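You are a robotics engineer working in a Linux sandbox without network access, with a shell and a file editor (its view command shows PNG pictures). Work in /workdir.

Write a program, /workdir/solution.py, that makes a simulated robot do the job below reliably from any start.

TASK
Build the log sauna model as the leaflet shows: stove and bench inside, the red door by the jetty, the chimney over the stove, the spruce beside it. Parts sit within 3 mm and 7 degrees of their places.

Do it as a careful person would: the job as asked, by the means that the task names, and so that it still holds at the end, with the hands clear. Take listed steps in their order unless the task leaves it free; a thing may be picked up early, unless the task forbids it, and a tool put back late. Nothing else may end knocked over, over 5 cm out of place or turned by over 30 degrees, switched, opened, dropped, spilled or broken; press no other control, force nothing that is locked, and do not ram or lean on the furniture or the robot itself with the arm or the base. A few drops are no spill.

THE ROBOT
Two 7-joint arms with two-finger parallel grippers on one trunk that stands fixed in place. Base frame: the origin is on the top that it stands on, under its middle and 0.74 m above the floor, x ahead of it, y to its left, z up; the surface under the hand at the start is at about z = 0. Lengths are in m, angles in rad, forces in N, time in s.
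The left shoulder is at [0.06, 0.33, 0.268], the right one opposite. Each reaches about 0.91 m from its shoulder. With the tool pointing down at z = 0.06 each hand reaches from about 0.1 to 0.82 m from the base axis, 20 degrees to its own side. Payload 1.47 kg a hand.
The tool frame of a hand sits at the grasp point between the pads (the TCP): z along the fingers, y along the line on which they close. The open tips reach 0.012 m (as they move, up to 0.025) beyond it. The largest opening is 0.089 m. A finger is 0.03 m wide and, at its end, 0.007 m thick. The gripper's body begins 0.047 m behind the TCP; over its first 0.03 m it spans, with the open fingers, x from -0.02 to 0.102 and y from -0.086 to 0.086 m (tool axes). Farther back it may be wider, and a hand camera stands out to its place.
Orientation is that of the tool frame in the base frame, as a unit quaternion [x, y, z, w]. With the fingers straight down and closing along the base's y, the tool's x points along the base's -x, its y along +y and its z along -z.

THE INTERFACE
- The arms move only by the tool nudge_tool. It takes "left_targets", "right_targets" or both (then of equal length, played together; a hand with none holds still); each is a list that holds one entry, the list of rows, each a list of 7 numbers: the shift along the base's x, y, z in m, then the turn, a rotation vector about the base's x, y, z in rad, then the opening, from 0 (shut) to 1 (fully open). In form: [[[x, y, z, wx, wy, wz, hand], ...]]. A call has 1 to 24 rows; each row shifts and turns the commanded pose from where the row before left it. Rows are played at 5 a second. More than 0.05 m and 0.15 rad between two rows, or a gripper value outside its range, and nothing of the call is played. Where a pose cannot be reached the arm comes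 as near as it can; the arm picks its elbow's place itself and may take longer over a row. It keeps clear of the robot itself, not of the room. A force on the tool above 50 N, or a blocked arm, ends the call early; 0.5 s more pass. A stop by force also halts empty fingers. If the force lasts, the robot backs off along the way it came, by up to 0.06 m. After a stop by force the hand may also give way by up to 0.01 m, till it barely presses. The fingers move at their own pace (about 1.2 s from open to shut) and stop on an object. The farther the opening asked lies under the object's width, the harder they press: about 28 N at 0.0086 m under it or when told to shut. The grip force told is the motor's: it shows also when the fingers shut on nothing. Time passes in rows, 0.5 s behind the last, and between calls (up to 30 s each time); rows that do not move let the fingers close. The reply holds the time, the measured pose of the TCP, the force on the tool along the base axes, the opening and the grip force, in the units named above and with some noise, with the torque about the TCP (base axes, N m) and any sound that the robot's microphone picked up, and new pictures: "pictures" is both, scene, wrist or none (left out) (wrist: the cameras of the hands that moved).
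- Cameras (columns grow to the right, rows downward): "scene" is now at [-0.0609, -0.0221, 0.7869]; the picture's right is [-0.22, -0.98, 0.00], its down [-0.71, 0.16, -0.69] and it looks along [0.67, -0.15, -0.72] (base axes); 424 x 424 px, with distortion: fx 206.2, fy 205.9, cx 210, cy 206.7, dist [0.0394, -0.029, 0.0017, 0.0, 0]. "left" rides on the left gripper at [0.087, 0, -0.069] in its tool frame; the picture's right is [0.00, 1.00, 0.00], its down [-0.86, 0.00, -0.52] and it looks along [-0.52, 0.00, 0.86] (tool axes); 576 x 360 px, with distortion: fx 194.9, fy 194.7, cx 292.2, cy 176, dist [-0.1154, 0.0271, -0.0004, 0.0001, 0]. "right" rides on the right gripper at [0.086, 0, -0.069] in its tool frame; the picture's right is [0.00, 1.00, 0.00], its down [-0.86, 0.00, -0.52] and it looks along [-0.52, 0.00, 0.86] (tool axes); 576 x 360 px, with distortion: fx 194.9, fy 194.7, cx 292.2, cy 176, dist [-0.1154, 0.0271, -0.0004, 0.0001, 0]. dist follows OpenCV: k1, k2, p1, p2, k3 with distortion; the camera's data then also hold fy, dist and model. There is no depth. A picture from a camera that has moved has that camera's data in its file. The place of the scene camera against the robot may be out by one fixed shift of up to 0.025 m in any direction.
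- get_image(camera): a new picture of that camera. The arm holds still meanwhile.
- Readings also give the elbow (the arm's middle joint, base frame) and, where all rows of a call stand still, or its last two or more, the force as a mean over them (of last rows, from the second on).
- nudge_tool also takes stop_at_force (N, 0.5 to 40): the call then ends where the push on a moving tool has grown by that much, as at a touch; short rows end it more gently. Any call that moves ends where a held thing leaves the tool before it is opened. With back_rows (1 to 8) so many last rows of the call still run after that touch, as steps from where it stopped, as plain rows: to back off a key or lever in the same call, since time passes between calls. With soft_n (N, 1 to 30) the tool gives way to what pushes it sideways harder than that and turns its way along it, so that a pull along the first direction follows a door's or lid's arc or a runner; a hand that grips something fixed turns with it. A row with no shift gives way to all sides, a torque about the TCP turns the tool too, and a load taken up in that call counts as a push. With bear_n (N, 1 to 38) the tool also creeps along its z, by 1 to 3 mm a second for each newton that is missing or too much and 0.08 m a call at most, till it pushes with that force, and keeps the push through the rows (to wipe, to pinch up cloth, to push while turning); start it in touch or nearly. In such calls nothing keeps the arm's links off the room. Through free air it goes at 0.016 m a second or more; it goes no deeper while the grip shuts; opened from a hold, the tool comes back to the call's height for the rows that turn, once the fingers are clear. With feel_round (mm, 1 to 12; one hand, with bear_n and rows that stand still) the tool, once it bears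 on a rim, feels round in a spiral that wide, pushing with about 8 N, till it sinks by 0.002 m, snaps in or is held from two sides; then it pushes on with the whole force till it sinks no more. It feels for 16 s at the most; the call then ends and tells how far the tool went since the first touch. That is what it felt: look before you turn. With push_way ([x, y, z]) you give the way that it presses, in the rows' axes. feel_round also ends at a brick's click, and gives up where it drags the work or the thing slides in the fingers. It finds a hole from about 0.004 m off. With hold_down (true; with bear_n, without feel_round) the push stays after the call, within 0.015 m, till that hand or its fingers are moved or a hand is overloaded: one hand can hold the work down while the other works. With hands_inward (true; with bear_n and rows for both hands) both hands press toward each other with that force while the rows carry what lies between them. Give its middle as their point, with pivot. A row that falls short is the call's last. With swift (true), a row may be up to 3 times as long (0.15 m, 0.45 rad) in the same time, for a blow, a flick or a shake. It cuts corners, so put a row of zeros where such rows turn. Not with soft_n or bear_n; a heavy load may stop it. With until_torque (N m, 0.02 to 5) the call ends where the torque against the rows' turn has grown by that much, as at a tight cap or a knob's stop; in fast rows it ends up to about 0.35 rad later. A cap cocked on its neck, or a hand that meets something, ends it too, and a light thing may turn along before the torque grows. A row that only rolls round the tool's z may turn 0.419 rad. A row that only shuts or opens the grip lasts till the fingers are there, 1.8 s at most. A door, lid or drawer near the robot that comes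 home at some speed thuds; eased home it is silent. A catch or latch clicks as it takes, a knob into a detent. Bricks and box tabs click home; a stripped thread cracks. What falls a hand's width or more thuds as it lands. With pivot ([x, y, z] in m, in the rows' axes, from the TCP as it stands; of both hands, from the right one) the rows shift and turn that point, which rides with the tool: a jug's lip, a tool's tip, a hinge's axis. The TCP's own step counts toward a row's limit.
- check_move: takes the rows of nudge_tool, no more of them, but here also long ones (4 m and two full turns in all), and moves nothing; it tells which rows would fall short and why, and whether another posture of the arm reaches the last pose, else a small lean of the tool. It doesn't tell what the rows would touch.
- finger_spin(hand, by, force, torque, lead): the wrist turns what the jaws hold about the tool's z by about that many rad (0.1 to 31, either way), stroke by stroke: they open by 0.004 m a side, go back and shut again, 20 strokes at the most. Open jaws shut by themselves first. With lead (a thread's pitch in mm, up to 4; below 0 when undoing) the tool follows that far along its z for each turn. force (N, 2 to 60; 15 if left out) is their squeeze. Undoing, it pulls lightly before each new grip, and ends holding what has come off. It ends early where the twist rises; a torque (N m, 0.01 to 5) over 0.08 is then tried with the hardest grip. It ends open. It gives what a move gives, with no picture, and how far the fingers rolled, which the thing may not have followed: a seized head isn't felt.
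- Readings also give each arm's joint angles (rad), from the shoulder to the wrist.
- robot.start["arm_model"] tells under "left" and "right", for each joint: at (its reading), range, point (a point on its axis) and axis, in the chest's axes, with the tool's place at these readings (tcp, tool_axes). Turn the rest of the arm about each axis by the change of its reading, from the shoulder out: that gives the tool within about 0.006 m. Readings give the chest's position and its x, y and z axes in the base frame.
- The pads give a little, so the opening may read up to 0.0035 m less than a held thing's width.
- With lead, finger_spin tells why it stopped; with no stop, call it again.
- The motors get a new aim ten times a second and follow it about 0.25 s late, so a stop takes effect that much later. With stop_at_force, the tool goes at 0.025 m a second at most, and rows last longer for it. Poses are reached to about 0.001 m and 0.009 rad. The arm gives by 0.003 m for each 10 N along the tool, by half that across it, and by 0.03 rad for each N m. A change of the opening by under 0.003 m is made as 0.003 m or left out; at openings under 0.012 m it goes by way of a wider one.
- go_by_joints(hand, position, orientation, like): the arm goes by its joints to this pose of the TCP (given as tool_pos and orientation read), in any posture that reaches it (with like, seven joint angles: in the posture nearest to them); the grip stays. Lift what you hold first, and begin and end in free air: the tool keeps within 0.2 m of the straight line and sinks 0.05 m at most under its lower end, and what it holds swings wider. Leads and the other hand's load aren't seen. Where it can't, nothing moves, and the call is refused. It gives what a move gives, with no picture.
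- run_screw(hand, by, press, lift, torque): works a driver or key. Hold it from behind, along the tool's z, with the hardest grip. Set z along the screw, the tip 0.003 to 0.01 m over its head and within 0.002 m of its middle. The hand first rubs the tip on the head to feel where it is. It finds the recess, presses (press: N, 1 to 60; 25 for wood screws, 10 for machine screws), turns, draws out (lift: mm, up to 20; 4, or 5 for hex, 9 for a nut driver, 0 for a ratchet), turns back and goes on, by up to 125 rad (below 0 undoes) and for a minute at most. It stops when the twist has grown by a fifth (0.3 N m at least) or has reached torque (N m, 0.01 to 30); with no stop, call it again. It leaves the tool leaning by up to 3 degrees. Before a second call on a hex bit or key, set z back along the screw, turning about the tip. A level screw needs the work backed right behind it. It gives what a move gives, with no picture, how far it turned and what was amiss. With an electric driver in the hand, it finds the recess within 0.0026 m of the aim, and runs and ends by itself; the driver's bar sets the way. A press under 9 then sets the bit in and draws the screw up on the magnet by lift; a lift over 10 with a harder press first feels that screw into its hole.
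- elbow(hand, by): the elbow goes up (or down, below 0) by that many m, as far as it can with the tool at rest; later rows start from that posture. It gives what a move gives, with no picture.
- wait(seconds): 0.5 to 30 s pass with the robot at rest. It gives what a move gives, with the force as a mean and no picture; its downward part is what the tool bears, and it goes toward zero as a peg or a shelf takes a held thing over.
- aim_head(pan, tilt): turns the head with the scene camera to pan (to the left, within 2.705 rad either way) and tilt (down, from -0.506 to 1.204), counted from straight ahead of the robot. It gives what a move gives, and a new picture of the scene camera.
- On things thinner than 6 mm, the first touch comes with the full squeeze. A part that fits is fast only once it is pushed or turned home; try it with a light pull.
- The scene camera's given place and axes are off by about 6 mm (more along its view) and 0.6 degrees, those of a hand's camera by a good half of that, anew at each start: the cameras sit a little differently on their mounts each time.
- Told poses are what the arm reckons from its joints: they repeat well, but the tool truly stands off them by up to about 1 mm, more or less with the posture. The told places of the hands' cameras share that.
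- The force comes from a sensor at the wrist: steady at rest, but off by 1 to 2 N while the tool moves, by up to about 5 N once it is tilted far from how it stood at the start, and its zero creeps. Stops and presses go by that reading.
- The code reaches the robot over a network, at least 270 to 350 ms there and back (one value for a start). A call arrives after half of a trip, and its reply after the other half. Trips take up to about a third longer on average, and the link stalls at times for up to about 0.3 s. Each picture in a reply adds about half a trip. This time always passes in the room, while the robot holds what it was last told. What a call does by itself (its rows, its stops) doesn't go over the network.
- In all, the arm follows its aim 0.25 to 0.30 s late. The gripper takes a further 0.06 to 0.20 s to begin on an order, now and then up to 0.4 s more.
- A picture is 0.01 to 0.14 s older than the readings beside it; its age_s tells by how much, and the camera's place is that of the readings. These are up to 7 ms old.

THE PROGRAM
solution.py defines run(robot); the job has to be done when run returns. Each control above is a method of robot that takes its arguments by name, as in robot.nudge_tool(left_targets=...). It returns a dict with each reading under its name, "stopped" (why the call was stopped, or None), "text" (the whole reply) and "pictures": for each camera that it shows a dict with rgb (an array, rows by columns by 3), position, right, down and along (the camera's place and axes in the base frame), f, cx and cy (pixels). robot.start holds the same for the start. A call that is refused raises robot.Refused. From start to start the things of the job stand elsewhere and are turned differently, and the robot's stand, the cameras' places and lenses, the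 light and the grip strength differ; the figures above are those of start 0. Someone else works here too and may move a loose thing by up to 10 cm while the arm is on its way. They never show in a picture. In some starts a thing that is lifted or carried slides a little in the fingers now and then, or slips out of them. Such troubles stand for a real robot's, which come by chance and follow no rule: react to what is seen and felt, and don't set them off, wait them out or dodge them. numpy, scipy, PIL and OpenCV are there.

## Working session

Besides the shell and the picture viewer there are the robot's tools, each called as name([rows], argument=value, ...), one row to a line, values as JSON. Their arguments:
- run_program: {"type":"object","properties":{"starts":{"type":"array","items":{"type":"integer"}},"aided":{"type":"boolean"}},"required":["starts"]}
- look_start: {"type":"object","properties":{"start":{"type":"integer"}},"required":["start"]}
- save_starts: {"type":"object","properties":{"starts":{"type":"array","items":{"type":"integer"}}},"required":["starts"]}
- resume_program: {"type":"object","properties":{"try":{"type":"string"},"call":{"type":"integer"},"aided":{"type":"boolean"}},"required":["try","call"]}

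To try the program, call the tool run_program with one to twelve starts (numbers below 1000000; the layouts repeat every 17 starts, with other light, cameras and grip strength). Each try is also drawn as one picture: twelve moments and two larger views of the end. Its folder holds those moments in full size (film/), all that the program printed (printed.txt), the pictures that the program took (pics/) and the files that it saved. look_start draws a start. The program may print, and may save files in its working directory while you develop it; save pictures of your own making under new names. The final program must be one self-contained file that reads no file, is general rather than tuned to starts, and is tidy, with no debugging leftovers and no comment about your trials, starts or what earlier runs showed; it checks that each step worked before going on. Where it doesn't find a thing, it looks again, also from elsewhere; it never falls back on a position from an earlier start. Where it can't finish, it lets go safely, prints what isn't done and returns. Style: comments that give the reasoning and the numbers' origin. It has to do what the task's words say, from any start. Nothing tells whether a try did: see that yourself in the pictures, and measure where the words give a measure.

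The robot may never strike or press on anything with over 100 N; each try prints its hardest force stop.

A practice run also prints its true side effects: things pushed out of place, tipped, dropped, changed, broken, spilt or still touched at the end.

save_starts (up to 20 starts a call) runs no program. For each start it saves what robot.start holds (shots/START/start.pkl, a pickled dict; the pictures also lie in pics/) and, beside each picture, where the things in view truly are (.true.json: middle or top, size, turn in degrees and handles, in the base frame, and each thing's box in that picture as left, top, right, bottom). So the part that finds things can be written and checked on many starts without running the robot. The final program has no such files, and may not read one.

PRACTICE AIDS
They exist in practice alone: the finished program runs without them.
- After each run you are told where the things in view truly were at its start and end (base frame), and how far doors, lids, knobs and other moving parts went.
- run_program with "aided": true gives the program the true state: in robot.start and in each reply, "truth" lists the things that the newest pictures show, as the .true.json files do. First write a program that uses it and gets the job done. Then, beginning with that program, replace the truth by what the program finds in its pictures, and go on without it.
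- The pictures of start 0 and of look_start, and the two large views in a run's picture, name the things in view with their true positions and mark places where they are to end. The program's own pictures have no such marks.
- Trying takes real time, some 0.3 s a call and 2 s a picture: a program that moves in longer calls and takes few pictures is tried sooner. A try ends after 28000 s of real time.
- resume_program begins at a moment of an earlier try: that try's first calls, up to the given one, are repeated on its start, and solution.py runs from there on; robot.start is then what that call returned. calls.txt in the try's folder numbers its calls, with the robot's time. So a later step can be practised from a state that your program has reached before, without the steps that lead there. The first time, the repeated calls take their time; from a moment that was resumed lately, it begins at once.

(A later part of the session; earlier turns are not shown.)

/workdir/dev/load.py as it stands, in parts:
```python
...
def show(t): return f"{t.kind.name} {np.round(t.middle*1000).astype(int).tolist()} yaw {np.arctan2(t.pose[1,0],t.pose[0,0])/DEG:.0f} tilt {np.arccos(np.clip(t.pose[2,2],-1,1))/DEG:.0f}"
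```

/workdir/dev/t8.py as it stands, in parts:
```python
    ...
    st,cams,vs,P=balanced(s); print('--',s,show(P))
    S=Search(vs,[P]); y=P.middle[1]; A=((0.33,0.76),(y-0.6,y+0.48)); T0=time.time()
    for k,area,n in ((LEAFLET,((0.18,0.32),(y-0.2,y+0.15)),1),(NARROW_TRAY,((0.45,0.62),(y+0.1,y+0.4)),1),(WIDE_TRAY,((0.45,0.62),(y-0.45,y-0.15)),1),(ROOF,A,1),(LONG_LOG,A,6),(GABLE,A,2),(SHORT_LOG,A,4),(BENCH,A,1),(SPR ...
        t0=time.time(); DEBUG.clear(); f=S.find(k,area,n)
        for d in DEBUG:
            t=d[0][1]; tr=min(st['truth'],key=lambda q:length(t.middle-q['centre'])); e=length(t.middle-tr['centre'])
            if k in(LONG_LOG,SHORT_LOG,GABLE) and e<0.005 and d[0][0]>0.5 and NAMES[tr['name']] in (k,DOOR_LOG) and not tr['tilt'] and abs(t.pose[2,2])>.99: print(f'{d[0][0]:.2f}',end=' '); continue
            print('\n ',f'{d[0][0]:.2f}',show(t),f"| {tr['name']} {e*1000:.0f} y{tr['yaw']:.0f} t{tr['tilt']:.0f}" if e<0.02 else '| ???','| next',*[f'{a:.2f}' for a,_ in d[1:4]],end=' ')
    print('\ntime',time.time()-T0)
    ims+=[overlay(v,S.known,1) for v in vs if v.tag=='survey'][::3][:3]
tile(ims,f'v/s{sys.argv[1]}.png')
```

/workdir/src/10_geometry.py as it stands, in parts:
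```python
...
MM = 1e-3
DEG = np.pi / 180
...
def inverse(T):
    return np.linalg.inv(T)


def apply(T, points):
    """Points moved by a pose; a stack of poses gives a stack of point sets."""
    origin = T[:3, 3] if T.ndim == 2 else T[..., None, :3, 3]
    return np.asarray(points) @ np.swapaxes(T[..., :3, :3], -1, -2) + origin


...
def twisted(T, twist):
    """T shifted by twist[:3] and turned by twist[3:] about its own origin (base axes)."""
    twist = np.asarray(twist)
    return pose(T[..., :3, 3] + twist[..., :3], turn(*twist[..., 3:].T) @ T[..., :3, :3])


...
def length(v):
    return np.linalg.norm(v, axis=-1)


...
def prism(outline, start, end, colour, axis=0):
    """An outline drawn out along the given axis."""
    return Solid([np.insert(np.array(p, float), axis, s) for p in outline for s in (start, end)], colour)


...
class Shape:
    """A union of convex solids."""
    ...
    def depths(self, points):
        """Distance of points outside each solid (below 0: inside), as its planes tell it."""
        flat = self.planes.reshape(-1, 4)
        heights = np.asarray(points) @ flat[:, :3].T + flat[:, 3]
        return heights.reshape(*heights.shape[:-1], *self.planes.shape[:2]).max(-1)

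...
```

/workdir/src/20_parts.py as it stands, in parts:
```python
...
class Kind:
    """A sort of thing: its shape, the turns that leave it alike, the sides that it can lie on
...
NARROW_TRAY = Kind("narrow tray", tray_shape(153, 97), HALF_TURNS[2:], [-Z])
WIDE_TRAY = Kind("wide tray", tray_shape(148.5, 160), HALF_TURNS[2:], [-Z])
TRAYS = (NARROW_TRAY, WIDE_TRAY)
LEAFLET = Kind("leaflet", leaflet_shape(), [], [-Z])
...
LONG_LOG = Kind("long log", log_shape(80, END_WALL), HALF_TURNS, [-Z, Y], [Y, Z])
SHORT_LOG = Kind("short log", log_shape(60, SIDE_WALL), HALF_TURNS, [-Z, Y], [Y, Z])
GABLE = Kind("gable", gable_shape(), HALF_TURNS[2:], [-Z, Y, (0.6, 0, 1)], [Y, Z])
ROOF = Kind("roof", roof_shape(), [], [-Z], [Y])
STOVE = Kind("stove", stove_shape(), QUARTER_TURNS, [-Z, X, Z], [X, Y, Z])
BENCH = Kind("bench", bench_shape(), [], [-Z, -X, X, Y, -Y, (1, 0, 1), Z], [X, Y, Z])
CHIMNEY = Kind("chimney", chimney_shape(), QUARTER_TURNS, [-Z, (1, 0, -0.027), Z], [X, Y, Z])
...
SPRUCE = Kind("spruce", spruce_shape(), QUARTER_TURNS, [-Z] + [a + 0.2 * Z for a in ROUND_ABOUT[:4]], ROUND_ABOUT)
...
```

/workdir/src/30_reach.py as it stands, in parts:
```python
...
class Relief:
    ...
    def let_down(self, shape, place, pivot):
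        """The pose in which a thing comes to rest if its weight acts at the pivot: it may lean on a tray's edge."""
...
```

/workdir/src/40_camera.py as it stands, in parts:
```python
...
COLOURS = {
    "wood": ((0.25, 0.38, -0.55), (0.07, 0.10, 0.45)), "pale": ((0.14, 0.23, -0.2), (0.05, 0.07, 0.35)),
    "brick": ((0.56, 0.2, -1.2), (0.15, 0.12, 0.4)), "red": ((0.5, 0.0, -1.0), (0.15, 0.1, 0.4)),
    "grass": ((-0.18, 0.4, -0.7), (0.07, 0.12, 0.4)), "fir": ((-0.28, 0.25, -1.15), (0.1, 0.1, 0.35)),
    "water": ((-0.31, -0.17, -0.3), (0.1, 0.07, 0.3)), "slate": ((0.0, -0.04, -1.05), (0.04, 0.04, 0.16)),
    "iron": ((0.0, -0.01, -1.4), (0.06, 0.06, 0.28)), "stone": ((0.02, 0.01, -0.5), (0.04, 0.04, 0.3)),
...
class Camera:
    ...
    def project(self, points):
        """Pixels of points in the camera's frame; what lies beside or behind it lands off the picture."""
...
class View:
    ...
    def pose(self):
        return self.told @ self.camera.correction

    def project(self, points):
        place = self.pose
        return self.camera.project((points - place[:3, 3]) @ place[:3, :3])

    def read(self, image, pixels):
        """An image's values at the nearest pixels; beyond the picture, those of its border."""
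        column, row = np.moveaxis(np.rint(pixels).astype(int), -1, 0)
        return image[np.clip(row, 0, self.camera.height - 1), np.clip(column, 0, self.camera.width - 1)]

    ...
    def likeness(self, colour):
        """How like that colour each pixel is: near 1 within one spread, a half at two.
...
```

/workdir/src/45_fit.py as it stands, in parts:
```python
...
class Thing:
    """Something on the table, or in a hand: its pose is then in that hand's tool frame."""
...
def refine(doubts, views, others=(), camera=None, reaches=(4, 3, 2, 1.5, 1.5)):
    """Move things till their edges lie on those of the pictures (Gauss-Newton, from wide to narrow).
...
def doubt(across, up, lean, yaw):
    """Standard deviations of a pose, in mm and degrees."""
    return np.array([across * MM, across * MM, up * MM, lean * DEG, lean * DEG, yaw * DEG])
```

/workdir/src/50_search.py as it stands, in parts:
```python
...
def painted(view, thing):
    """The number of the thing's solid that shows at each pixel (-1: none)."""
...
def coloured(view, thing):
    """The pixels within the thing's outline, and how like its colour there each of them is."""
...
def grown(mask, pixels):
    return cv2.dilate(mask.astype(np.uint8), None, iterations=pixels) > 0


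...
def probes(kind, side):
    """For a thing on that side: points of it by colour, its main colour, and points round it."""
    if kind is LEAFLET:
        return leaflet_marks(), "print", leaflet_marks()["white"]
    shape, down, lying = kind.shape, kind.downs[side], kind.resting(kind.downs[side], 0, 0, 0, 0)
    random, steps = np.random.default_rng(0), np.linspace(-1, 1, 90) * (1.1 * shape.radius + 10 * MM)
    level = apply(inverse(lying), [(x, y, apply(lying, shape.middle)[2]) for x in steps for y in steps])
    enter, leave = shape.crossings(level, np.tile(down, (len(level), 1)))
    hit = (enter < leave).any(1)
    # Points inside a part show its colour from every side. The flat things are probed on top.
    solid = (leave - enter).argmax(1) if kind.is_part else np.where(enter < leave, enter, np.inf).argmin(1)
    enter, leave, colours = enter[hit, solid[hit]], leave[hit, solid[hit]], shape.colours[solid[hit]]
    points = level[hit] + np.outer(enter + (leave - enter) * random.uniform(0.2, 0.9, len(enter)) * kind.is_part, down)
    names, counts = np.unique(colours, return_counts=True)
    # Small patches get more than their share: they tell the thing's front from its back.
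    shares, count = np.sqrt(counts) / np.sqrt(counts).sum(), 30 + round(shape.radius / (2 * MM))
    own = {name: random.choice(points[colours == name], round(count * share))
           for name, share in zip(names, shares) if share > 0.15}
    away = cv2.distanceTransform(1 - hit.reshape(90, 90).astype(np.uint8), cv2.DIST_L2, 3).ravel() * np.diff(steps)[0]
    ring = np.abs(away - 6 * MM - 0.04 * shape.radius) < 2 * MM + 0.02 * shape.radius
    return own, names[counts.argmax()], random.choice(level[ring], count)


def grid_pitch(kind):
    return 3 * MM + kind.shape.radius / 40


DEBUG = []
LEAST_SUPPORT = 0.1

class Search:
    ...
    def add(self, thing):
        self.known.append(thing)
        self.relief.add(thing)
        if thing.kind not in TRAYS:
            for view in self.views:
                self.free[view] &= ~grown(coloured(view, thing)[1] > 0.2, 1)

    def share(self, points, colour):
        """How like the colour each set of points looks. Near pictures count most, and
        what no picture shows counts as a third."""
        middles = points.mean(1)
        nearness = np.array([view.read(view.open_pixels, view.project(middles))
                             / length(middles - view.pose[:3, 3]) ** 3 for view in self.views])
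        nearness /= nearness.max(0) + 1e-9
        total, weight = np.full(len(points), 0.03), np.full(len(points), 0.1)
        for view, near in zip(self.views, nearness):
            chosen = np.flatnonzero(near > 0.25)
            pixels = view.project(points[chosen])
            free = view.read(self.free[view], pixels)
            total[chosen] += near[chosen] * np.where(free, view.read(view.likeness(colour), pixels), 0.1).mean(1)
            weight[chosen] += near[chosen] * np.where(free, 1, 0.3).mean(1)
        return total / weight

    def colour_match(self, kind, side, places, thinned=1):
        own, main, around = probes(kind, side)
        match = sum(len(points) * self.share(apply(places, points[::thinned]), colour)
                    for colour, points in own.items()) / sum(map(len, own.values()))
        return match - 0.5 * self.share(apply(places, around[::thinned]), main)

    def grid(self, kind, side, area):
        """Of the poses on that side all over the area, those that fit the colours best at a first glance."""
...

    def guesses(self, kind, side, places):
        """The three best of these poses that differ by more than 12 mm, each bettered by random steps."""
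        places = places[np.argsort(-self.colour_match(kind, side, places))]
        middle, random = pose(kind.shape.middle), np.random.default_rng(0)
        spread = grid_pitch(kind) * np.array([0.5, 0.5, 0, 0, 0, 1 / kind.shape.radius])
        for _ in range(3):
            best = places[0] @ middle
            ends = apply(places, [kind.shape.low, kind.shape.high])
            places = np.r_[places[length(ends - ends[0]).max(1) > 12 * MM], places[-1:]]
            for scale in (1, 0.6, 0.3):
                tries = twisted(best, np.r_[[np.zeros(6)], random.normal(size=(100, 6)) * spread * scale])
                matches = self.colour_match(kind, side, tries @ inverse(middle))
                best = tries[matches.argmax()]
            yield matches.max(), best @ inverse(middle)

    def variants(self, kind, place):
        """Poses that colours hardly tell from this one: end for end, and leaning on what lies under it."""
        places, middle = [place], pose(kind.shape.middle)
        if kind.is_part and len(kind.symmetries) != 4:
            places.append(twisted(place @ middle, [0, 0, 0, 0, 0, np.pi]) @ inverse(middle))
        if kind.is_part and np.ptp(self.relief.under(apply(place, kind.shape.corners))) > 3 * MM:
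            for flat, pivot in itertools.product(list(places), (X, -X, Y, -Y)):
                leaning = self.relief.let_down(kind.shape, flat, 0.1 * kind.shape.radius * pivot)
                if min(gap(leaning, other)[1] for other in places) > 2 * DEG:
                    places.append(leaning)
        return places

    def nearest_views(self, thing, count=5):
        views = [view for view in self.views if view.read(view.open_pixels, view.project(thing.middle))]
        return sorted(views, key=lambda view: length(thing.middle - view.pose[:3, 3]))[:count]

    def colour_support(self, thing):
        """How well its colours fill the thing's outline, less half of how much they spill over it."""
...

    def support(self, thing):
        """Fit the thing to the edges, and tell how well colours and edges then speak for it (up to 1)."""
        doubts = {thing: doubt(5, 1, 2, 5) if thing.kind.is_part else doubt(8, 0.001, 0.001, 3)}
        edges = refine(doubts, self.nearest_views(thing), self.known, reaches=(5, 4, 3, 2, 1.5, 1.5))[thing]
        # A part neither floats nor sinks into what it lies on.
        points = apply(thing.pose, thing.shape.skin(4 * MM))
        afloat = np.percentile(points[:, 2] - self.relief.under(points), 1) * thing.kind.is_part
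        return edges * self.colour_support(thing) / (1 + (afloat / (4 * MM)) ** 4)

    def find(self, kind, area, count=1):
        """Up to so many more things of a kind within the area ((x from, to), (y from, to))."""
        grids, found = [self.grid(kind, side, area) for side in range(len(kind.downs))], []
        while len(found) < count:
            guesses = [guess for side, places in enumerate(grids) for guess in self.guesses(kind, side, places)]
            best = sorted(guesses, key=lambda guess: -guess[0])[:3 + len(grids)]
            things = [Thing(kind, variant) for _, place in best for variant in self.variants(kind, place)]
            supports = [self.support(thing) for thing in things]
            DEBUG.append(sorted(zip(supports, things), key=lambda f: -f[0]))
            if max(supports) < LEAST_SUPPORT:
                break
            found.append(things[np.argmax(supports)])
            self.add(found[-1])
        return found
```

View /workdir/v/a.png

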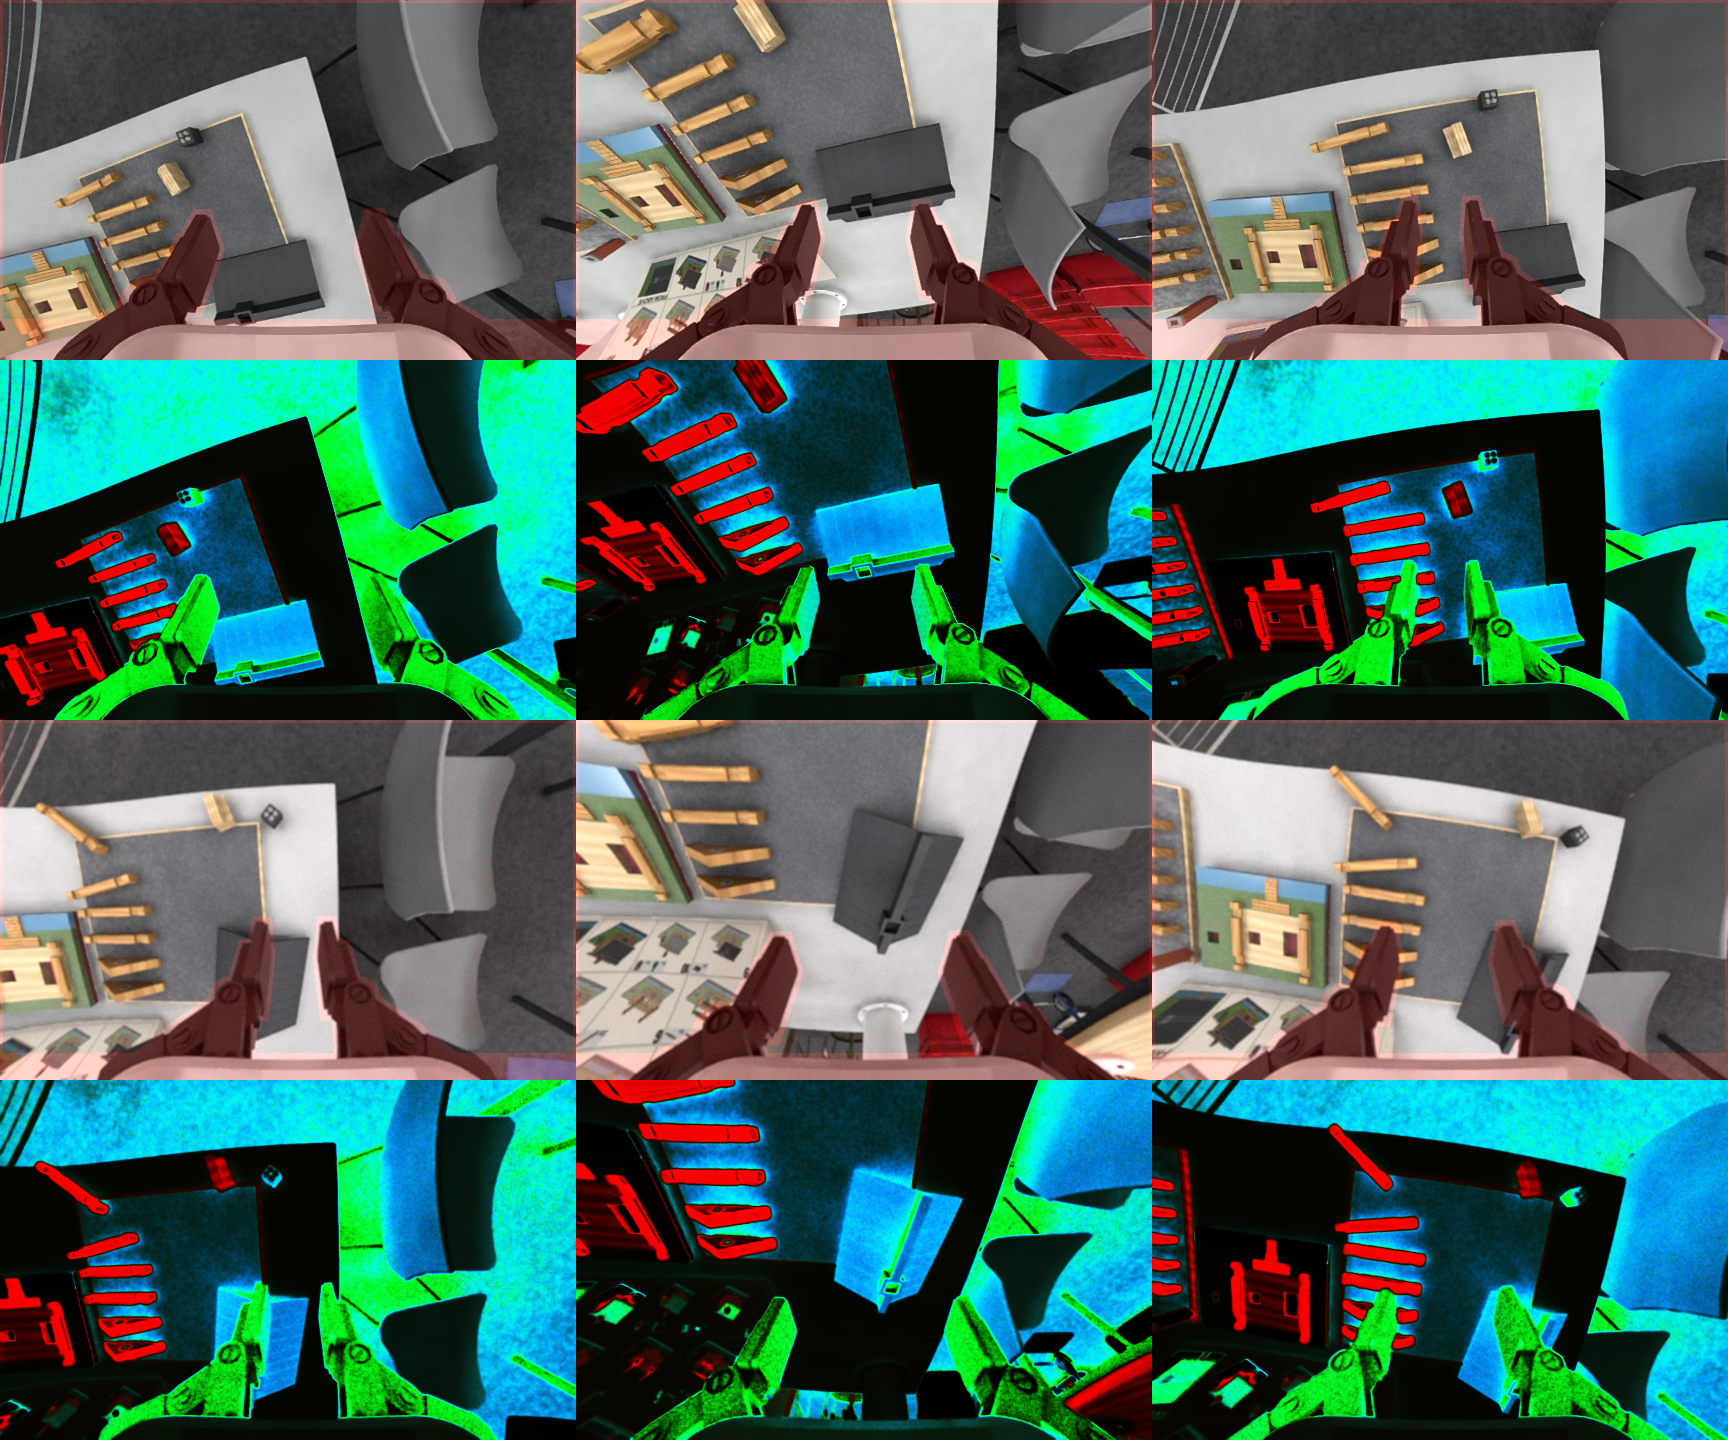

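```bash
cd /workdir && python3 - <<'E'
p='src/40_camera.py'; s=open(p).read()
s=s.replace('"wood": ((0.25, 0.38, -0.55), (0.07, 0.10, 0.45))','"wood": ((0.27, 0.4, -0.8), (0.08, 0.11, 0.55))')
s=s.replace('"slate": ((0.0, -0.04, -1.05), (0.04, 0.04, 0.16))','"slate": ((0.0, -0.04, -1.25), (0.05, 0.05, 0.23))')
open(p,'w').write(s)
p='src/50_search.py'; s=open(p).read()
s=s.replace('''    own = {name: random.choice(points[colours == name], round(count * share))
           for name, share in zip(names, shares) if share > 0.15}
''','''    own = {name: sample(points[colours == name], round(count * share))
           for name, share in zip(names, shares) if share > 0.15}
''')
s=s.replace("random.choice(level[ring], count)","sample(level[ring], count)")
s=s.replace('''    if kind is LEAFLET:
        return''','''    def sample(points, count):
        """Ends and corners tell most of a thing's place and length, so they are chosen more often."""
        far = length(points - shape.middle)
        odds = 0.15 + (far / far.max()) ** 8
        return random.choice(points, count, p=odds / odds.sum())

    if kind is LEAFLET:
        return''')
a=s.index('    def guesses(self'); b=s.index('    def variants')
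s=s[:a]+'''    def guesses(self, kind, side, area, count):
        """So many different poses on that side that fit the colours well, each bettered by random steps."""
        places = self.grid(kind, side, area)
        middle, random = pose(kind.shape.middle), np.random.default_rng(0)
        places = places[np.argsort(-self.colour_match(kind, side, places))] @ middle
        spread = grid_pitch(kind) * np.array([0.5, 0.5, 0, 0, 0, 1 / kind.shape.radius])
        for _ in range(count):
            best = places[0]
            for scale in (1, 0.6, 0.3):
                tries = twisted(best, np.r_[[np.zeros(6)], random.normal(size=(100, 6)) * spread * scale])
                matches = self.colour_match(kind, side, tries @ inverse(middle))
                best = tries[matches.argmax()]
            yield matches.max(), best @ inverse(middle)
            others = inverse(places[0]) @ places
            aside = length(others[:, :3, 3] / np.minimum(kind.shape.high - kind.shape.low, 0.1)) > 0.7
            turned = np.abs(np.diagonal(others, axis1=1, axis2=2)).min(1) < np.cos(20 * DEG)
            places = places[aside | turned]
            if not len(places):
                break

'''+s[b:]
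a=s.index('    def find(self')
s=s[:a]+'''    def find(self, kind, area, count=1):
        """Up to so many more things of a kind within the area ((x from, to), (y from, to))."""
        guesses = [guess for side in range(len(kind.downs)) for guess in self.guesses(kind, side, area, 2 * count + 6)]
        guesses = sorted(guesses, key=lambda guess: -guess[0])[:4 * count + 4 + len(kind.downs)]
        things = [Thing(kind, variant) for _, place in guesses for variant in self.variants(kind, place)]
        by_edges = np.array([self.edge_support(thing) for thing in things])
        found = []
        while len(found) < count:
            supports = by_edges * [edges > 0.2 and self.colour_support(thing) for edges, thing in zip(by_edges, things)]
            DEBUG.append(sorted(zip(supports, things), key=lambda f: -f[0]))
            if supports.max() < LEAST_SUPPORT:
                break
            found.append(things[supports.argmax()])
            self.add(found[-1])
            by_edges *= [found[-1].shape.depths(apply(inverse(found[-1].pose), thing.middle)).min() > 4 * MM
                         for thing in things]
        return found

    def find_table(self, middle):
        """The table's top: the hull of the largest white patch at its level."""
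        x, y = np.meshgrid(np.arange(-0.35, 0.5, 0.004) + middle[0], np.arange(-0.9, 0.9, 0.004) + middle[1])
        points = np.dstack([x, y, 0 * x]).reshape(-1, 3)
        white = (self.share(points[:, None], "white") > 0.5).reshape(x.shape).astype(np.uint8)
        _, patches, stats, _ = cv2.connectedComponentsWithStats(cv2.morphologyEx(white, cv2.MORPH_OPEN, np.ones((4, 4))))
        top = points[patches.ravel() == 1 + stats[1:, cv2.CC_STAT_AREA].argmax(), :2] / MM
        outline = cv2.approxPolyDP(cv2.convexHull(top.astype(np.float32)), 4, True)[:, 0]
        table = Thing(Kind("table", Shape([prism(outline, -1, 0, "white", axis=2)]), [], [-Z]), np.eye(4))
        self.add(table)
        return table


'''
s=s.replace('''    def support(self, thing):
        """Fit the thing to the edges, and tell how well colours and edges then speak for it (up to 1)."""''','''    def edge_support(self, thing):
        """Fit the thing to the edges, and tell how well they then speak for it (up to 1)."""''')
s=s.replace('''        edges = refine(doubts, self.nearest_views(thing), self.known, reaches=(5, 4, 3, 2, 1.5, 1.5))[thing]
''','''        reaches = (9, 7, 5, 4, 3, 2, 1.5, 1.5)[0 if thing.shape.radius > 0.1 else 2:]
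        edges = refine(doubts, self.nearest_views(thing), self.known, reaches=reaches)[thing]
''')
s=s.replace("return edges * self.colour_support(thing) / (1","return edges / (1")
s=s.replace('''        if thing.kind not in TRAYS:
            for view in self.views:
                self.free[view] &= ~grown(coloured(view, thing)[1] > 0.2, 1)
''','''        for view in self.views:
            if thing.kind.name == "table":
                # The floor beyond it is as dark as the stove and the roof.
                self.free[view] &= ~grown(painted(view, thing) < 0, 2) | (view.likeness("slate") + view.likeness("iron") < 0.1)
            elif thing.kind not in TRAYS:
                self.free[view] &= ~grown(coloured(view, thing)[1] > 0.2, 1)
''')
s=s.replace("return match - 0.5 * self.share","return match - 0.7 * self.share")
open(p,'w').write(s)
E
sed -i 's/T0=time.time()$/T0=time.time(); tb=S.find_table(P.middle); print(np.round(tb.shape.corners[tb.shape.corners[:,2]==0,:2],2).tolist())/; s/overlay(v,S.known,1)/overlay(v,[t for t in S.known],1)/' dev/t8.py
export OMP_NUM_THREADS=1 OPENBLAS_NUM_THREADS=1; python3 dev/t8.py 29 17 > /tmp/o1 2>&1 & python3 dev/t8.py 24 33 > /tmp/o2 2>&1; wait; cat /tmp/o1 /tmp/o2
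```

```text
-- 29 plinth [566, -456, 15] yaw -178 tilt 0
[[0.73, 0.4], [0.43, 0.44], [0.34, 0.44], [0.22, 0.31], [0.22, -1.03], [0.74, -1.03], [0.74, 0.38]]

  0.31 leaflet [241, -421, 130] yaw 3 tilt 0 | ??? | next 0.26 0.25 0.18 
  0.61 narrow tray [525, -218, 4] yaw -2 tilt 0 | long log 15 y88 t0 | next 0.23 0.22 0.16 
  0.47 wide tray [537, -764, 4] yaw -180 tilt 0 | ??? | next 0.18 0.18 0.16 
  0.39 roof [460, -888, 39] yaw -149 tilt 5 | model roof 2 y-149 t4 | next 0.38 0.30 0.30 0.77 0.72 0.71 0.70 0.65 
  0.58 long log [481, -218, 18] yaw 88 tilt 12 | door log 2 y88 t0 | next 0.47 0.45 0.43 
  0.75 gable [361, -598, 7] yaw 76 tilt 90 | ??? | next 0.74 0.74 0.49 0.74 0.80 
  0.78 short log [712, -727, 6] yaw 76 tilt 94 | short log 3 y-104 t90 | next 0.75 0.74 0.47 0.75 0.74 
  0.87 bench [629, -780, 25] yaw -54 tilt 0 | model sauna bench 2 y-54 t0 | next 0.86 0.86 0.64 
  0.62 spruce [388, -185, 41] yaw 25 tilt 1 | ??? | next 0.62 0.58 0.15 
  0.76 chimney [383, -275, 29] yaw 20 tilt 0 | model chimney 2 y-71 t0 | next 0.76 0.74 0.32 
  0.74 stove [716, -897, 11] yaw -175 tilt 91 | model stove 3 y-75 t90 | next 0.74 0.73 0.37 
time 69.16945290565491
-- 17 plinth [486, -161, 15] yaw 87 tilt 0
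[[0.74, 0.7], [0.43, 0.73], [0.23, 0.73], [0.14, 0.66], [0.14, -0.73], [0.74, -0.73]]

  0.51 leaflet [246, -187, 130] yaw 4 tilt 0 | ??? | next 0.26 0.24 0.21 
  0.58 narrow tray [536, 85, 4] yaw 0 tilt 0 | long log 15 y90 t0 | next 0.19 0.17 0.17 
  0.42 wide tray [532, -469, 4] yaw 1 tilt 0 | ??? | next 0.15 0.15 0.14 
  0.13 roof [407, -571, 38] yaw 101 tilt 1 | model roof 17 y88 t4 | next 0.11 0.10 0.10 0.81 0.72 
  0.70 long log [671, 85, 18] yaw 90 tilt 9 | door log 2 y90 t0 | next 0.69 0.68 0.58 0.69 0.68 
  0.58 long log [493, 84, 18] yaw 90 tilt 11 | door log 2 y90 t0 | next 0.46 0.45 0.44 0.75 
  0.50 gable [555, -377, 31] yaw 91 tilt 1 | short log 12 y91 t0 | next 0.50 0.48 0.48 0.75 0.70 0.67 
  0.32 short log [404, -379, 19] yaw 76 tilt 4 | model gable 17 y91 t0 | next 0.31 0.27 0.26 
  0.84 bench [620, -490, 25] yaw 103 tilt 0 | model sauna bench 1 y103 t0 | next 0.84 0.84 0.84 
  0.60 spruce [370, 256, 11] yaw 4 tilt 103 | ??? | next 0.60 0.60 0.56 
  0.59 chimney [390, 21, 29] yaw -4 tilt 0 | ??? | next 0.59 0.59 0.59 
  0.24 stove [670, -542, 21] yaw 20 tilt 89 | model stove 7 y-178 t0 | next 0.18 0.18 0.16 
time 80.21078252792358
-- 24 plinth [471, 130, 15] yaw 90 tilt 0
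[[0.74, 1.0], [0.44, 1.03], [0.36, 1.03], [0.12, 0.97], [0.12, -0.43], [0.74, -0.43]]

  0.25 leaflet [252, 98, 130] yaw 2 tilt 0 | ??? | next 0.24 0.16 0.16 
  0.51 narrow tray [528, 374, 4] yaw 179 tilt 0 | long log 15 y89 t0 | next 0.13 0.13 0.13 
  0.37 wide tray [536, -166, 4] yaw 1 tilt 0 | ??? | next 0.24 0.00 0.00 
  0.40 roof [433, -306, 35] yaw 169 tilt 3 | model roof 3 y170 t4 | next 0.33 0.32 0.30 0.72 0.67 0.64 0.62 
  0.59 long log [683, 400, 18] yaw 65 tilt 8 | door log 0 y-115 t13 | next 0.58 0.57 0.57 
  0.57 long log [485, 372, 20] yaw 90 tilt 14 | door log 1 y89 t0 | next 0.41 0.40 0.37 0.53 
  0.53 gable [517, -76, 30] yaw -90 tilt 8 | short log 11 y90 t0 | next 0.53 0.53 0.53 
  0.69 short log [697, -23, 16] yaw 53 tilt 6 | short log 1 y-127 t10 | next 0.64 0.64 0.62 0.64 0.62 
  0.21 short log [424, -73, 20] yaw 90 tilt 2 | model gable 10 y90 t0 | next 0.19 0.19 0.16 
  0.68 bench [701, -271, 20] yaw -70 tilt 13 | model sauna bench 2 y-70 t13 | next 0.68 0.67 0.67 
  0.53 spruce [384, 486, 32] yaw 80 tilt 1 | ??? | next 0.53 0.53 0.21 
  0.66 chimney [393, 286, 29] yaw 55 tilt 0 | ??? | next 0.65 0.26 0.25 
  0.44 stove [688, -345, 18] yaw 41 tilt 4 | model stove 1 y-41 t0 | next 0.44 0.40 0.27 
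time 90.6969199180603
-- 33 plinth [539, -453, 15] yaw 96 tilt 0
[[0.73, 0.4], [0.43, 0.44], [0.34, 0.44], [0.19, 0.32], [0.19, -1.03], [0.74, -1.03], [0.74, 0.38]]

  0.28 leaflet [250, -488, 130] yaw -5 tilt 0 | ??? | next 0.27 0.21 0.16 
  0.47 narrow tray [532, -212, 4] yaw -0 tilt 0 | long log 16 y90 t0 | next 0.17 0.16 0.15 
  0.36 wide tray [535, -765, 4] yaw 0 tilt 0 | ??? | next 0.15 0.11 0.00 
  0.53 roof [391, -867, 34] yaw 161 tilt 4 | model roof 2 y160 t4 | next 0.40 0.17 0.16 0.81 0.71 0.68 
  0.67 long log [448, -214, 18] yaw 90 tilt 9 | long log 3 y90 t0 | next 0.66 0.64 0.52 0.66 
  0.64 long log [670, -214, 18] yaw 90 tilt 10 | door log 1 y90 t0 | next 0.52 0.47 0.43 0.72 
  0.66 gable [359, -688, 9] yaw 85 tilt 94 | ??? | next 0.51 0.51 0.42 0.74 
  0.73 short log [694, -715, 16] yaw 119 tilt 10 | short log 2 y-61 t11 | next 0.73 0.73 0.72 0.73 0.71 
  0.83 bench [616, -770, 24] yaw 67 tilt 0 | model sauna bench 2 y67 t0 | next 0.83 0.83 0.83 
  0.48 spruce [405, -174, 40] yaw 76 tilt 0 | model spruce 3 y90 t0 | next 0.48 0.47 0.15 
  0.67 chimney [404, -258, 30] yaw 2 tilt 1 | model chimney 2 y90 t0 | next 0.66 0.23 0.19 
  0.60 stove [709, -885, 17] yaw 87 tilt 2 | ??? | next 0.60 0.59 0.59 
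time 69.2487211227417
```

```bash
cd /workdir && python3 - <<'E'
p='src/50_search.py'; s=open(p).read()
s=s.replace('''    ring = np.abs(away - 6 * MM - 0.04 * shape.radius) < 2 * MM + 0.02 * shape.radius
    return own, names[counts.argmax()], sample(level[ring], count)''','''    ring = sample(level[np.abs(away - 6 * MM - 0.04 * shape.radius) < 2 * MM + 0.02 * shape.radius], count)
    beside = length(ring[:, None] - level[hit]).argmin(1)
    return own, names[counts.argmax()], ring + np.outer((enter + leave)[beside] / 2, down)''')
s=s.replace('''        middles = points.mean(1)
        nearness = np.array([view.read(view.open_pixels, view.project(middles))
                             / length(middles - view.pose[:3, 3]) ** 3 for view in self.views])
''','''        some = points[:, ::max(1, points.shape[1] // 2)]
        nearness = np.array([view.read(view.open_pixels, view.project(some)).any(1)
                             / length(some[:, 0] - view.pose[:3, 3]) ** 3 for view in self.views])
''')
s=s.replace('''        views = [view for view in self.views if view.read(view.open_pixels, view.project(thing.middle))]
        return sorted(views, key=lambda view: length(thing.middle - view.pose[:3, 3]))[:count]
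''','''        points = apply(thing.pose, thing.shape.edges.point[::20])
        worth = np.array([(view.read(view.open_pixels, view.project(points)) / length(points - view.pose[:3, 3]) ** 2).sum()
                          for view in self.views])
        return [self.views[k] for k in np.argsort(-worth)[:count] if worth[k] > 0.15 * worth.max()]
''')
s=s.replace("doubt(5, 1, 2, 5) if thing.kind.is_part","doubt(5, 1, lean, 5) if thing.kind.is_part")
s=s.replace("def edge_support(self, thing):","def edge_support(self, thing, lean=0.3):")
a=s.index('    def find(self'); b=s.index('    def find_table')
s=s[:a]+'''    def candidates(self, kind, area, count):
        guesses = [guess for side in range(len(kind.downs)) for guess in self.guesses(kind, side, area, 2 * count + 5)]
        guesses = sorted(guesses, key=lambda guess: -guess[0])[:3 * count + 4 + len(kind.downs)]
        return [Thing(kind, variant) for _, place in guesses for variant in self.variants(kind, place)]

    def shaken(self, thing):
        """Poses near a doubtful one, from which the edges may lead to a better fit."""
        middle, random = pose(thing.shape.middle), np.random.default_rng(len(self.known))
        spread = np.r_[np.full(2, 2 * MM + thing.shape.radius / 30), 0, 0, 0, 0.1 if thing.shape.radius > 0.05 else 0.3]
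        places = twisted(thing.pose @ middle, random.normal(size=(6, 6)) * spread) @ inverse(middle)
        return [Thing(thing.kind, self.relief.let_down(thing.shape, place, 0) if k % 2 and thing.kind.is_part else place)
                for k, place in enumerate(places)]

    def find(self, wanted, area):
        """Things of the kinds that are listed, within the area ((x from, to), (y from, to)). The best
        supported one is taken first, since a part of a log or a gable looks much like another part."""
        wanted, found = list(wanted), []
        by_edges = {thing: self.edge_support(thing) for kind in dict.fromkeys(wanted)
                    for thing in self.candidates(kind, area, wanted.count(kind))}
        supports = {thing: edges * self.colour_support(thing) for thing, edges in by_edges.items()}
        while wanted and supports:
            for _ in range(3):
                leaders = sorted(supports, key=supports.get)[-2:]
                if supports[leaders[-1]] < GOOD_SUPPORT:
                    for thing in itertools.chain(*map(self.shaken, leaders)):
                        by_edges[thing] = self.edge_support(thing)
                        supports[thing] = by_edges[thing] * self.colour_support(thing)
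            best = max(supports, key=supports.get)
            DEBUG.append(sorted(((v, t) for t, v in supports.items()), key=lambda f: -f[0]))
            if supports[best] < LEAST_SUPPORT:
                break
            found.append(best)
            wanted.remove(best.kind)
            self.add(best)
            for thing in list(supports):
                distance = best.shape.depths(apply(inverse(best.pose), thing.middle)).min()
                if thing.kind not in wanted or distance < 5 * MM:
                    del supports[thing]
                elif distance < 30 * MM:
                    supports[thing] = by_edges[thing] * self.colour_support(thing)
        return found

'''+s[b:]
s=s.replace("LEAST_SUPPORT = 0.1","LEAST_SUPPORT, GOOD_SUPPORT = 0.1, 0.55")
open(p,'w').write(s)
p='dev/t8.py'; s=open(p).read()
a=s.index("    for k,area,n"); b=s.index("        for d in DEBUG")
s=s[:a]+'''    for ks,area in (([LEAFLET],((0.18,0.32),(y-0.2,y+0.15))),([NARROW_TRAY],((0.45,0.62),(y+0.1,y+0.4))),([WIDE_TRAY],((0.45,0.62),(y-0.45,y-0.15))),([ROOF],A),([LONG_LOG]*6+[GABLE]*2+[SHORT_LOG]*4+[BENCH,SPRUCE,CHIMNEY],A),([STOVE],A)):
        t0=time.time(); DEBUG.clear(); f=S.find(ks,area); print(f'({time.time()-t0:.0f}s)',end='')
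'''+s[b:]
s=s.replace("t=d[0][1];","t=d[0][1]; k=t.kind;").replace("d[0][0]>0.5","d[0][0]>0.4").replace("print(np.round(tb.shape.corners[tb.shape.corners[:,2]==0,:2],2).tolist())","pass")
s=s.replace("""            print('\\n ',""","""            if not k.is_part: print(f'[{d[0][0]:.2f}',show(t),end='] '); continue
            print('\\n ',""").replace(""",'| next',*[f'{a:.2f}' for a,_ in d[1:4]]""","")
open(p,'w').write(s)
E
export OMP_NUM_THREADS=1 OPENBLAS_NUM_THREADS=1; python3 -m cProfile -o /tmp/p1 dev/t8.py 29 17 > /tmp/o1 2>&1 & python3 dev/t8.py 24 33 > /tmp/o2 2>&1; wait; cat /tmp/o1 /tmp/o2; python3 -c "
import pstats; pstats.Stats('/tmp/p1').sort_stats('cumtime').print_stats('workdir',22)" | cut -c1-130 | tail -26
```

```text
-- 29 plinth [566, -456, 15] yaw -178 tilt 0
(10s)[0.41 leaflet [246, -528, 130] yaw 3 tilt 0] (4s)[0.63 narrow tray [525, -218, 4] yaw 178 tilt 0] (11s)[0.47 wide tray [537, -766, 4] yaw -180 tilt 0] (19s)
  0.39 roof [460, -888, 39] yaw -149 tilt 5 | model roof 2 y-149 t4 (55s)
  0.86 bench [629, -780, 25] yaw -54 tilt 0 | model sauna bench 2 y-54 t0 0.79 
  0.78 short log [712, -727, 6] yaw 76 tilt 90 | short log 3 y-104 t90 
  0.76 chimney [383, -275, 29] yaw 20 tilt 0 | model chimney 2 y-71 t0 0.75 0.75 0.75 0.74 0.73 0.70 0.69 0.67 0.65 
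  0.61 spruce [388, -185, 41] yaw 27 tilt 0 | ??? 
  0.14 gable [704, -717, 31] yaw -98 tilt 149 | ??? (4s)
  0.73 stove [716, -897, 11] yaw 49 tilt 90 | model stove 3 y-75 t90 
time 102.5086989402771
-- 17 plinth [486, -161, 15] yaw 87 tilt 0
(10s)[0.41 leaflet [246, -186, 130] yaw 4 tilt 0] (11s)[0.55 narrow tray [537, 86, 4] yaw -180 tilt 0] (12s)[0.44 wide tray [532, -467, 4] yaw -178 tilt 0] (17s)
  0.53 roof [390, -571, 35] yaw 88 tilt 4 | model roof 1 y88 t4 (61s)
  0.85 bench [620, -490, 25] yaw 103 tilt 0 | model sauna bench 1 y103 t0 0.76 0.75 0.75 0.74 0.74 0.69 0.69 0.68 0.61 
  0.59 spruce [370, 256, 12] yaw 4 tilt 102 | ??? 0.58 
  0.56 chimney [390, 19, 29] yaw -4 tilt 0 | ??? (7s)
  0.27 stove [672, -538, 20] yaw 140 tilt 90 | model stove 8 y-178 t0 
time 119.19504904747009
-- 24 plinth [471, 130, 15] yaw 90 tilt 0
(12s)[0.29 leaflet [245, 93, 130] yaw 5 tilt 0] (10s)[0.50 narrow tray [527, 372, 4] yaw -0 tilt 0] (11s)[0.41 wide tray [537, -166, 4] yaw -180 tilt 0] (15s)
  0.55 roof [432, -307, 34] yaw 170 tilt 4 | model roof 2 y170 t4 (67s)0.82 0.72 0.70 0.69 
  0.68 short log [697, -23, 16] yaw 53 tilt 6 | short log 1 y-127 t10 
  0.67 bench [701, -271, 20] yaw -70 tilt 13 | model sauna bench 1 y-70 t13 
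  0.66 long log [683, 400, 17] yaw 65 tilt 8 | door log 1 y-115 t13 0.66 0.66 
  0.65 chimney [393, 286, 29] yaw -35 tilt 0 | ??? 0.61 0.60 
  0.54 spruce [384, 486, 32] yaw 5 tilt 0 | ??? 0.58 (7s)
  0.29 stove [688, -342, 15] yaw 122 tilt 107 | model stove 4 y-41 t0 
time 124.45638632774353
-- 33 plinth [539, -453, 15] yaw 96 tilt 0
(9s)[0.36 leaflet [257, -492, 130] yaw -1 tilt 0] (3s)[0.56 narrow tray [532, -212, 4] yaw -0 tilt 0] (10s)[0.37 wide tray [534, -766, 4] yaw -180 tilt 0] (16s)
  0.52 roof [391, -867, 34] yaw 161 tilt 4 | model roof 2 y160 t4 (50s)
  0.82 bench [616, -770, 24] yaw 66 tilt 0 | model sauna bench 2 y67 t0 0.77 
  0.73 short log [694, -715, 16] yaw 119 tilt 6 | short log 2 y-61 t11 0.72 0.72 0.71 0.71 0.68 0.67 
  0.66 chimney [404, -258, 29] yaw -0 tilt 0 | model chimney 2 y90 t0 0.63 0.60 0.56 
  0.50 spruce [405, -174, 40] yaw 96 tilt 0 | model spruce 3 y90 t0 (3s)
  0.63 stove [709, -885, 17] yaw 86 tilt 0 | ??? 
time 92.71746683120728

   ncalls  tottime  percall  cumtime  percall filename:lineno(function)
      540    0.196    0.000  112.447    0.208 /workdir/src/50_search.py:132(guesses)
     4224   10.290    0.002  108.519    0.026 /workdir/src/50_search.py:95(share)
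     1764    0.046    0.000  105.807    0.060 /workdir/src/50_search.py:111(colour_match)
       58    0.027    0.000   85.789    1.479 /workdir/src/50_search.py:117(grid)
      731    0.024    0.000   69.145    0.095 /workdir/src/50_search.py:179(edge_support)
      731    2.882    0.004   66.378    0.091 /workdir/src/45_fit.py:60(refine)
   178653   19.653    0.000   58.284    0.000 /workdir/src/40_camera.py:82(project)
     4170    0.030    0.000   57.727    0.014 /workdir/src/50_search.py:113(<genexpr>)
   259118   37.082    0.000   42.611    0.000 /workdir/src/40_camera.py:35(project)
    25276   19.948    0.001   41.326    0.002 /workdir/src/45_fit.py:43(nearest_edges)
     4292    1.628    0.000   31.521    0.007 /workdir/src/50_search.py:23(coloured)
      732    1.345    0.002   28.477    0.039 /workdir/src/50_search.py:170(colour_support)
   262355   14.113    0.000   26.855    0.000 /workdir/src/40_camera.py:86(read)
      7/3    0.004    0.001   24.717    8.239 /workdir/src/50_search.py:202(find)
     4328    5.959    0.001   23.458    0.005 /workdir/src/50_search.py:5(painted)
     7670    0.297    0.000   14.072    0.002 /workdir/src/45_fit.py:33(visible_edges)
     7670    0.513    0.000   12.721    0.002 /workdir/src/45_fit.py:23(unhidden)
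   329172    0.306    0.000   10.251    0.000 /workdir/src/10_geometry.py:69(length)
    60730    0.897    0.000    9.341    0.000 /workdir/src/10_geometry.py:148(hides)
       42    0.049    0.001    7.745    0.184 /workdir/src/50_search.py:85(add)
      954    3.920    0.004    7.440    0.008 /workdir/src/40_camera.py:91(likeness)
     12/3    0.001    0.000    6.154    2.051 /workdir/src/50_search.py:189(candidates)
```

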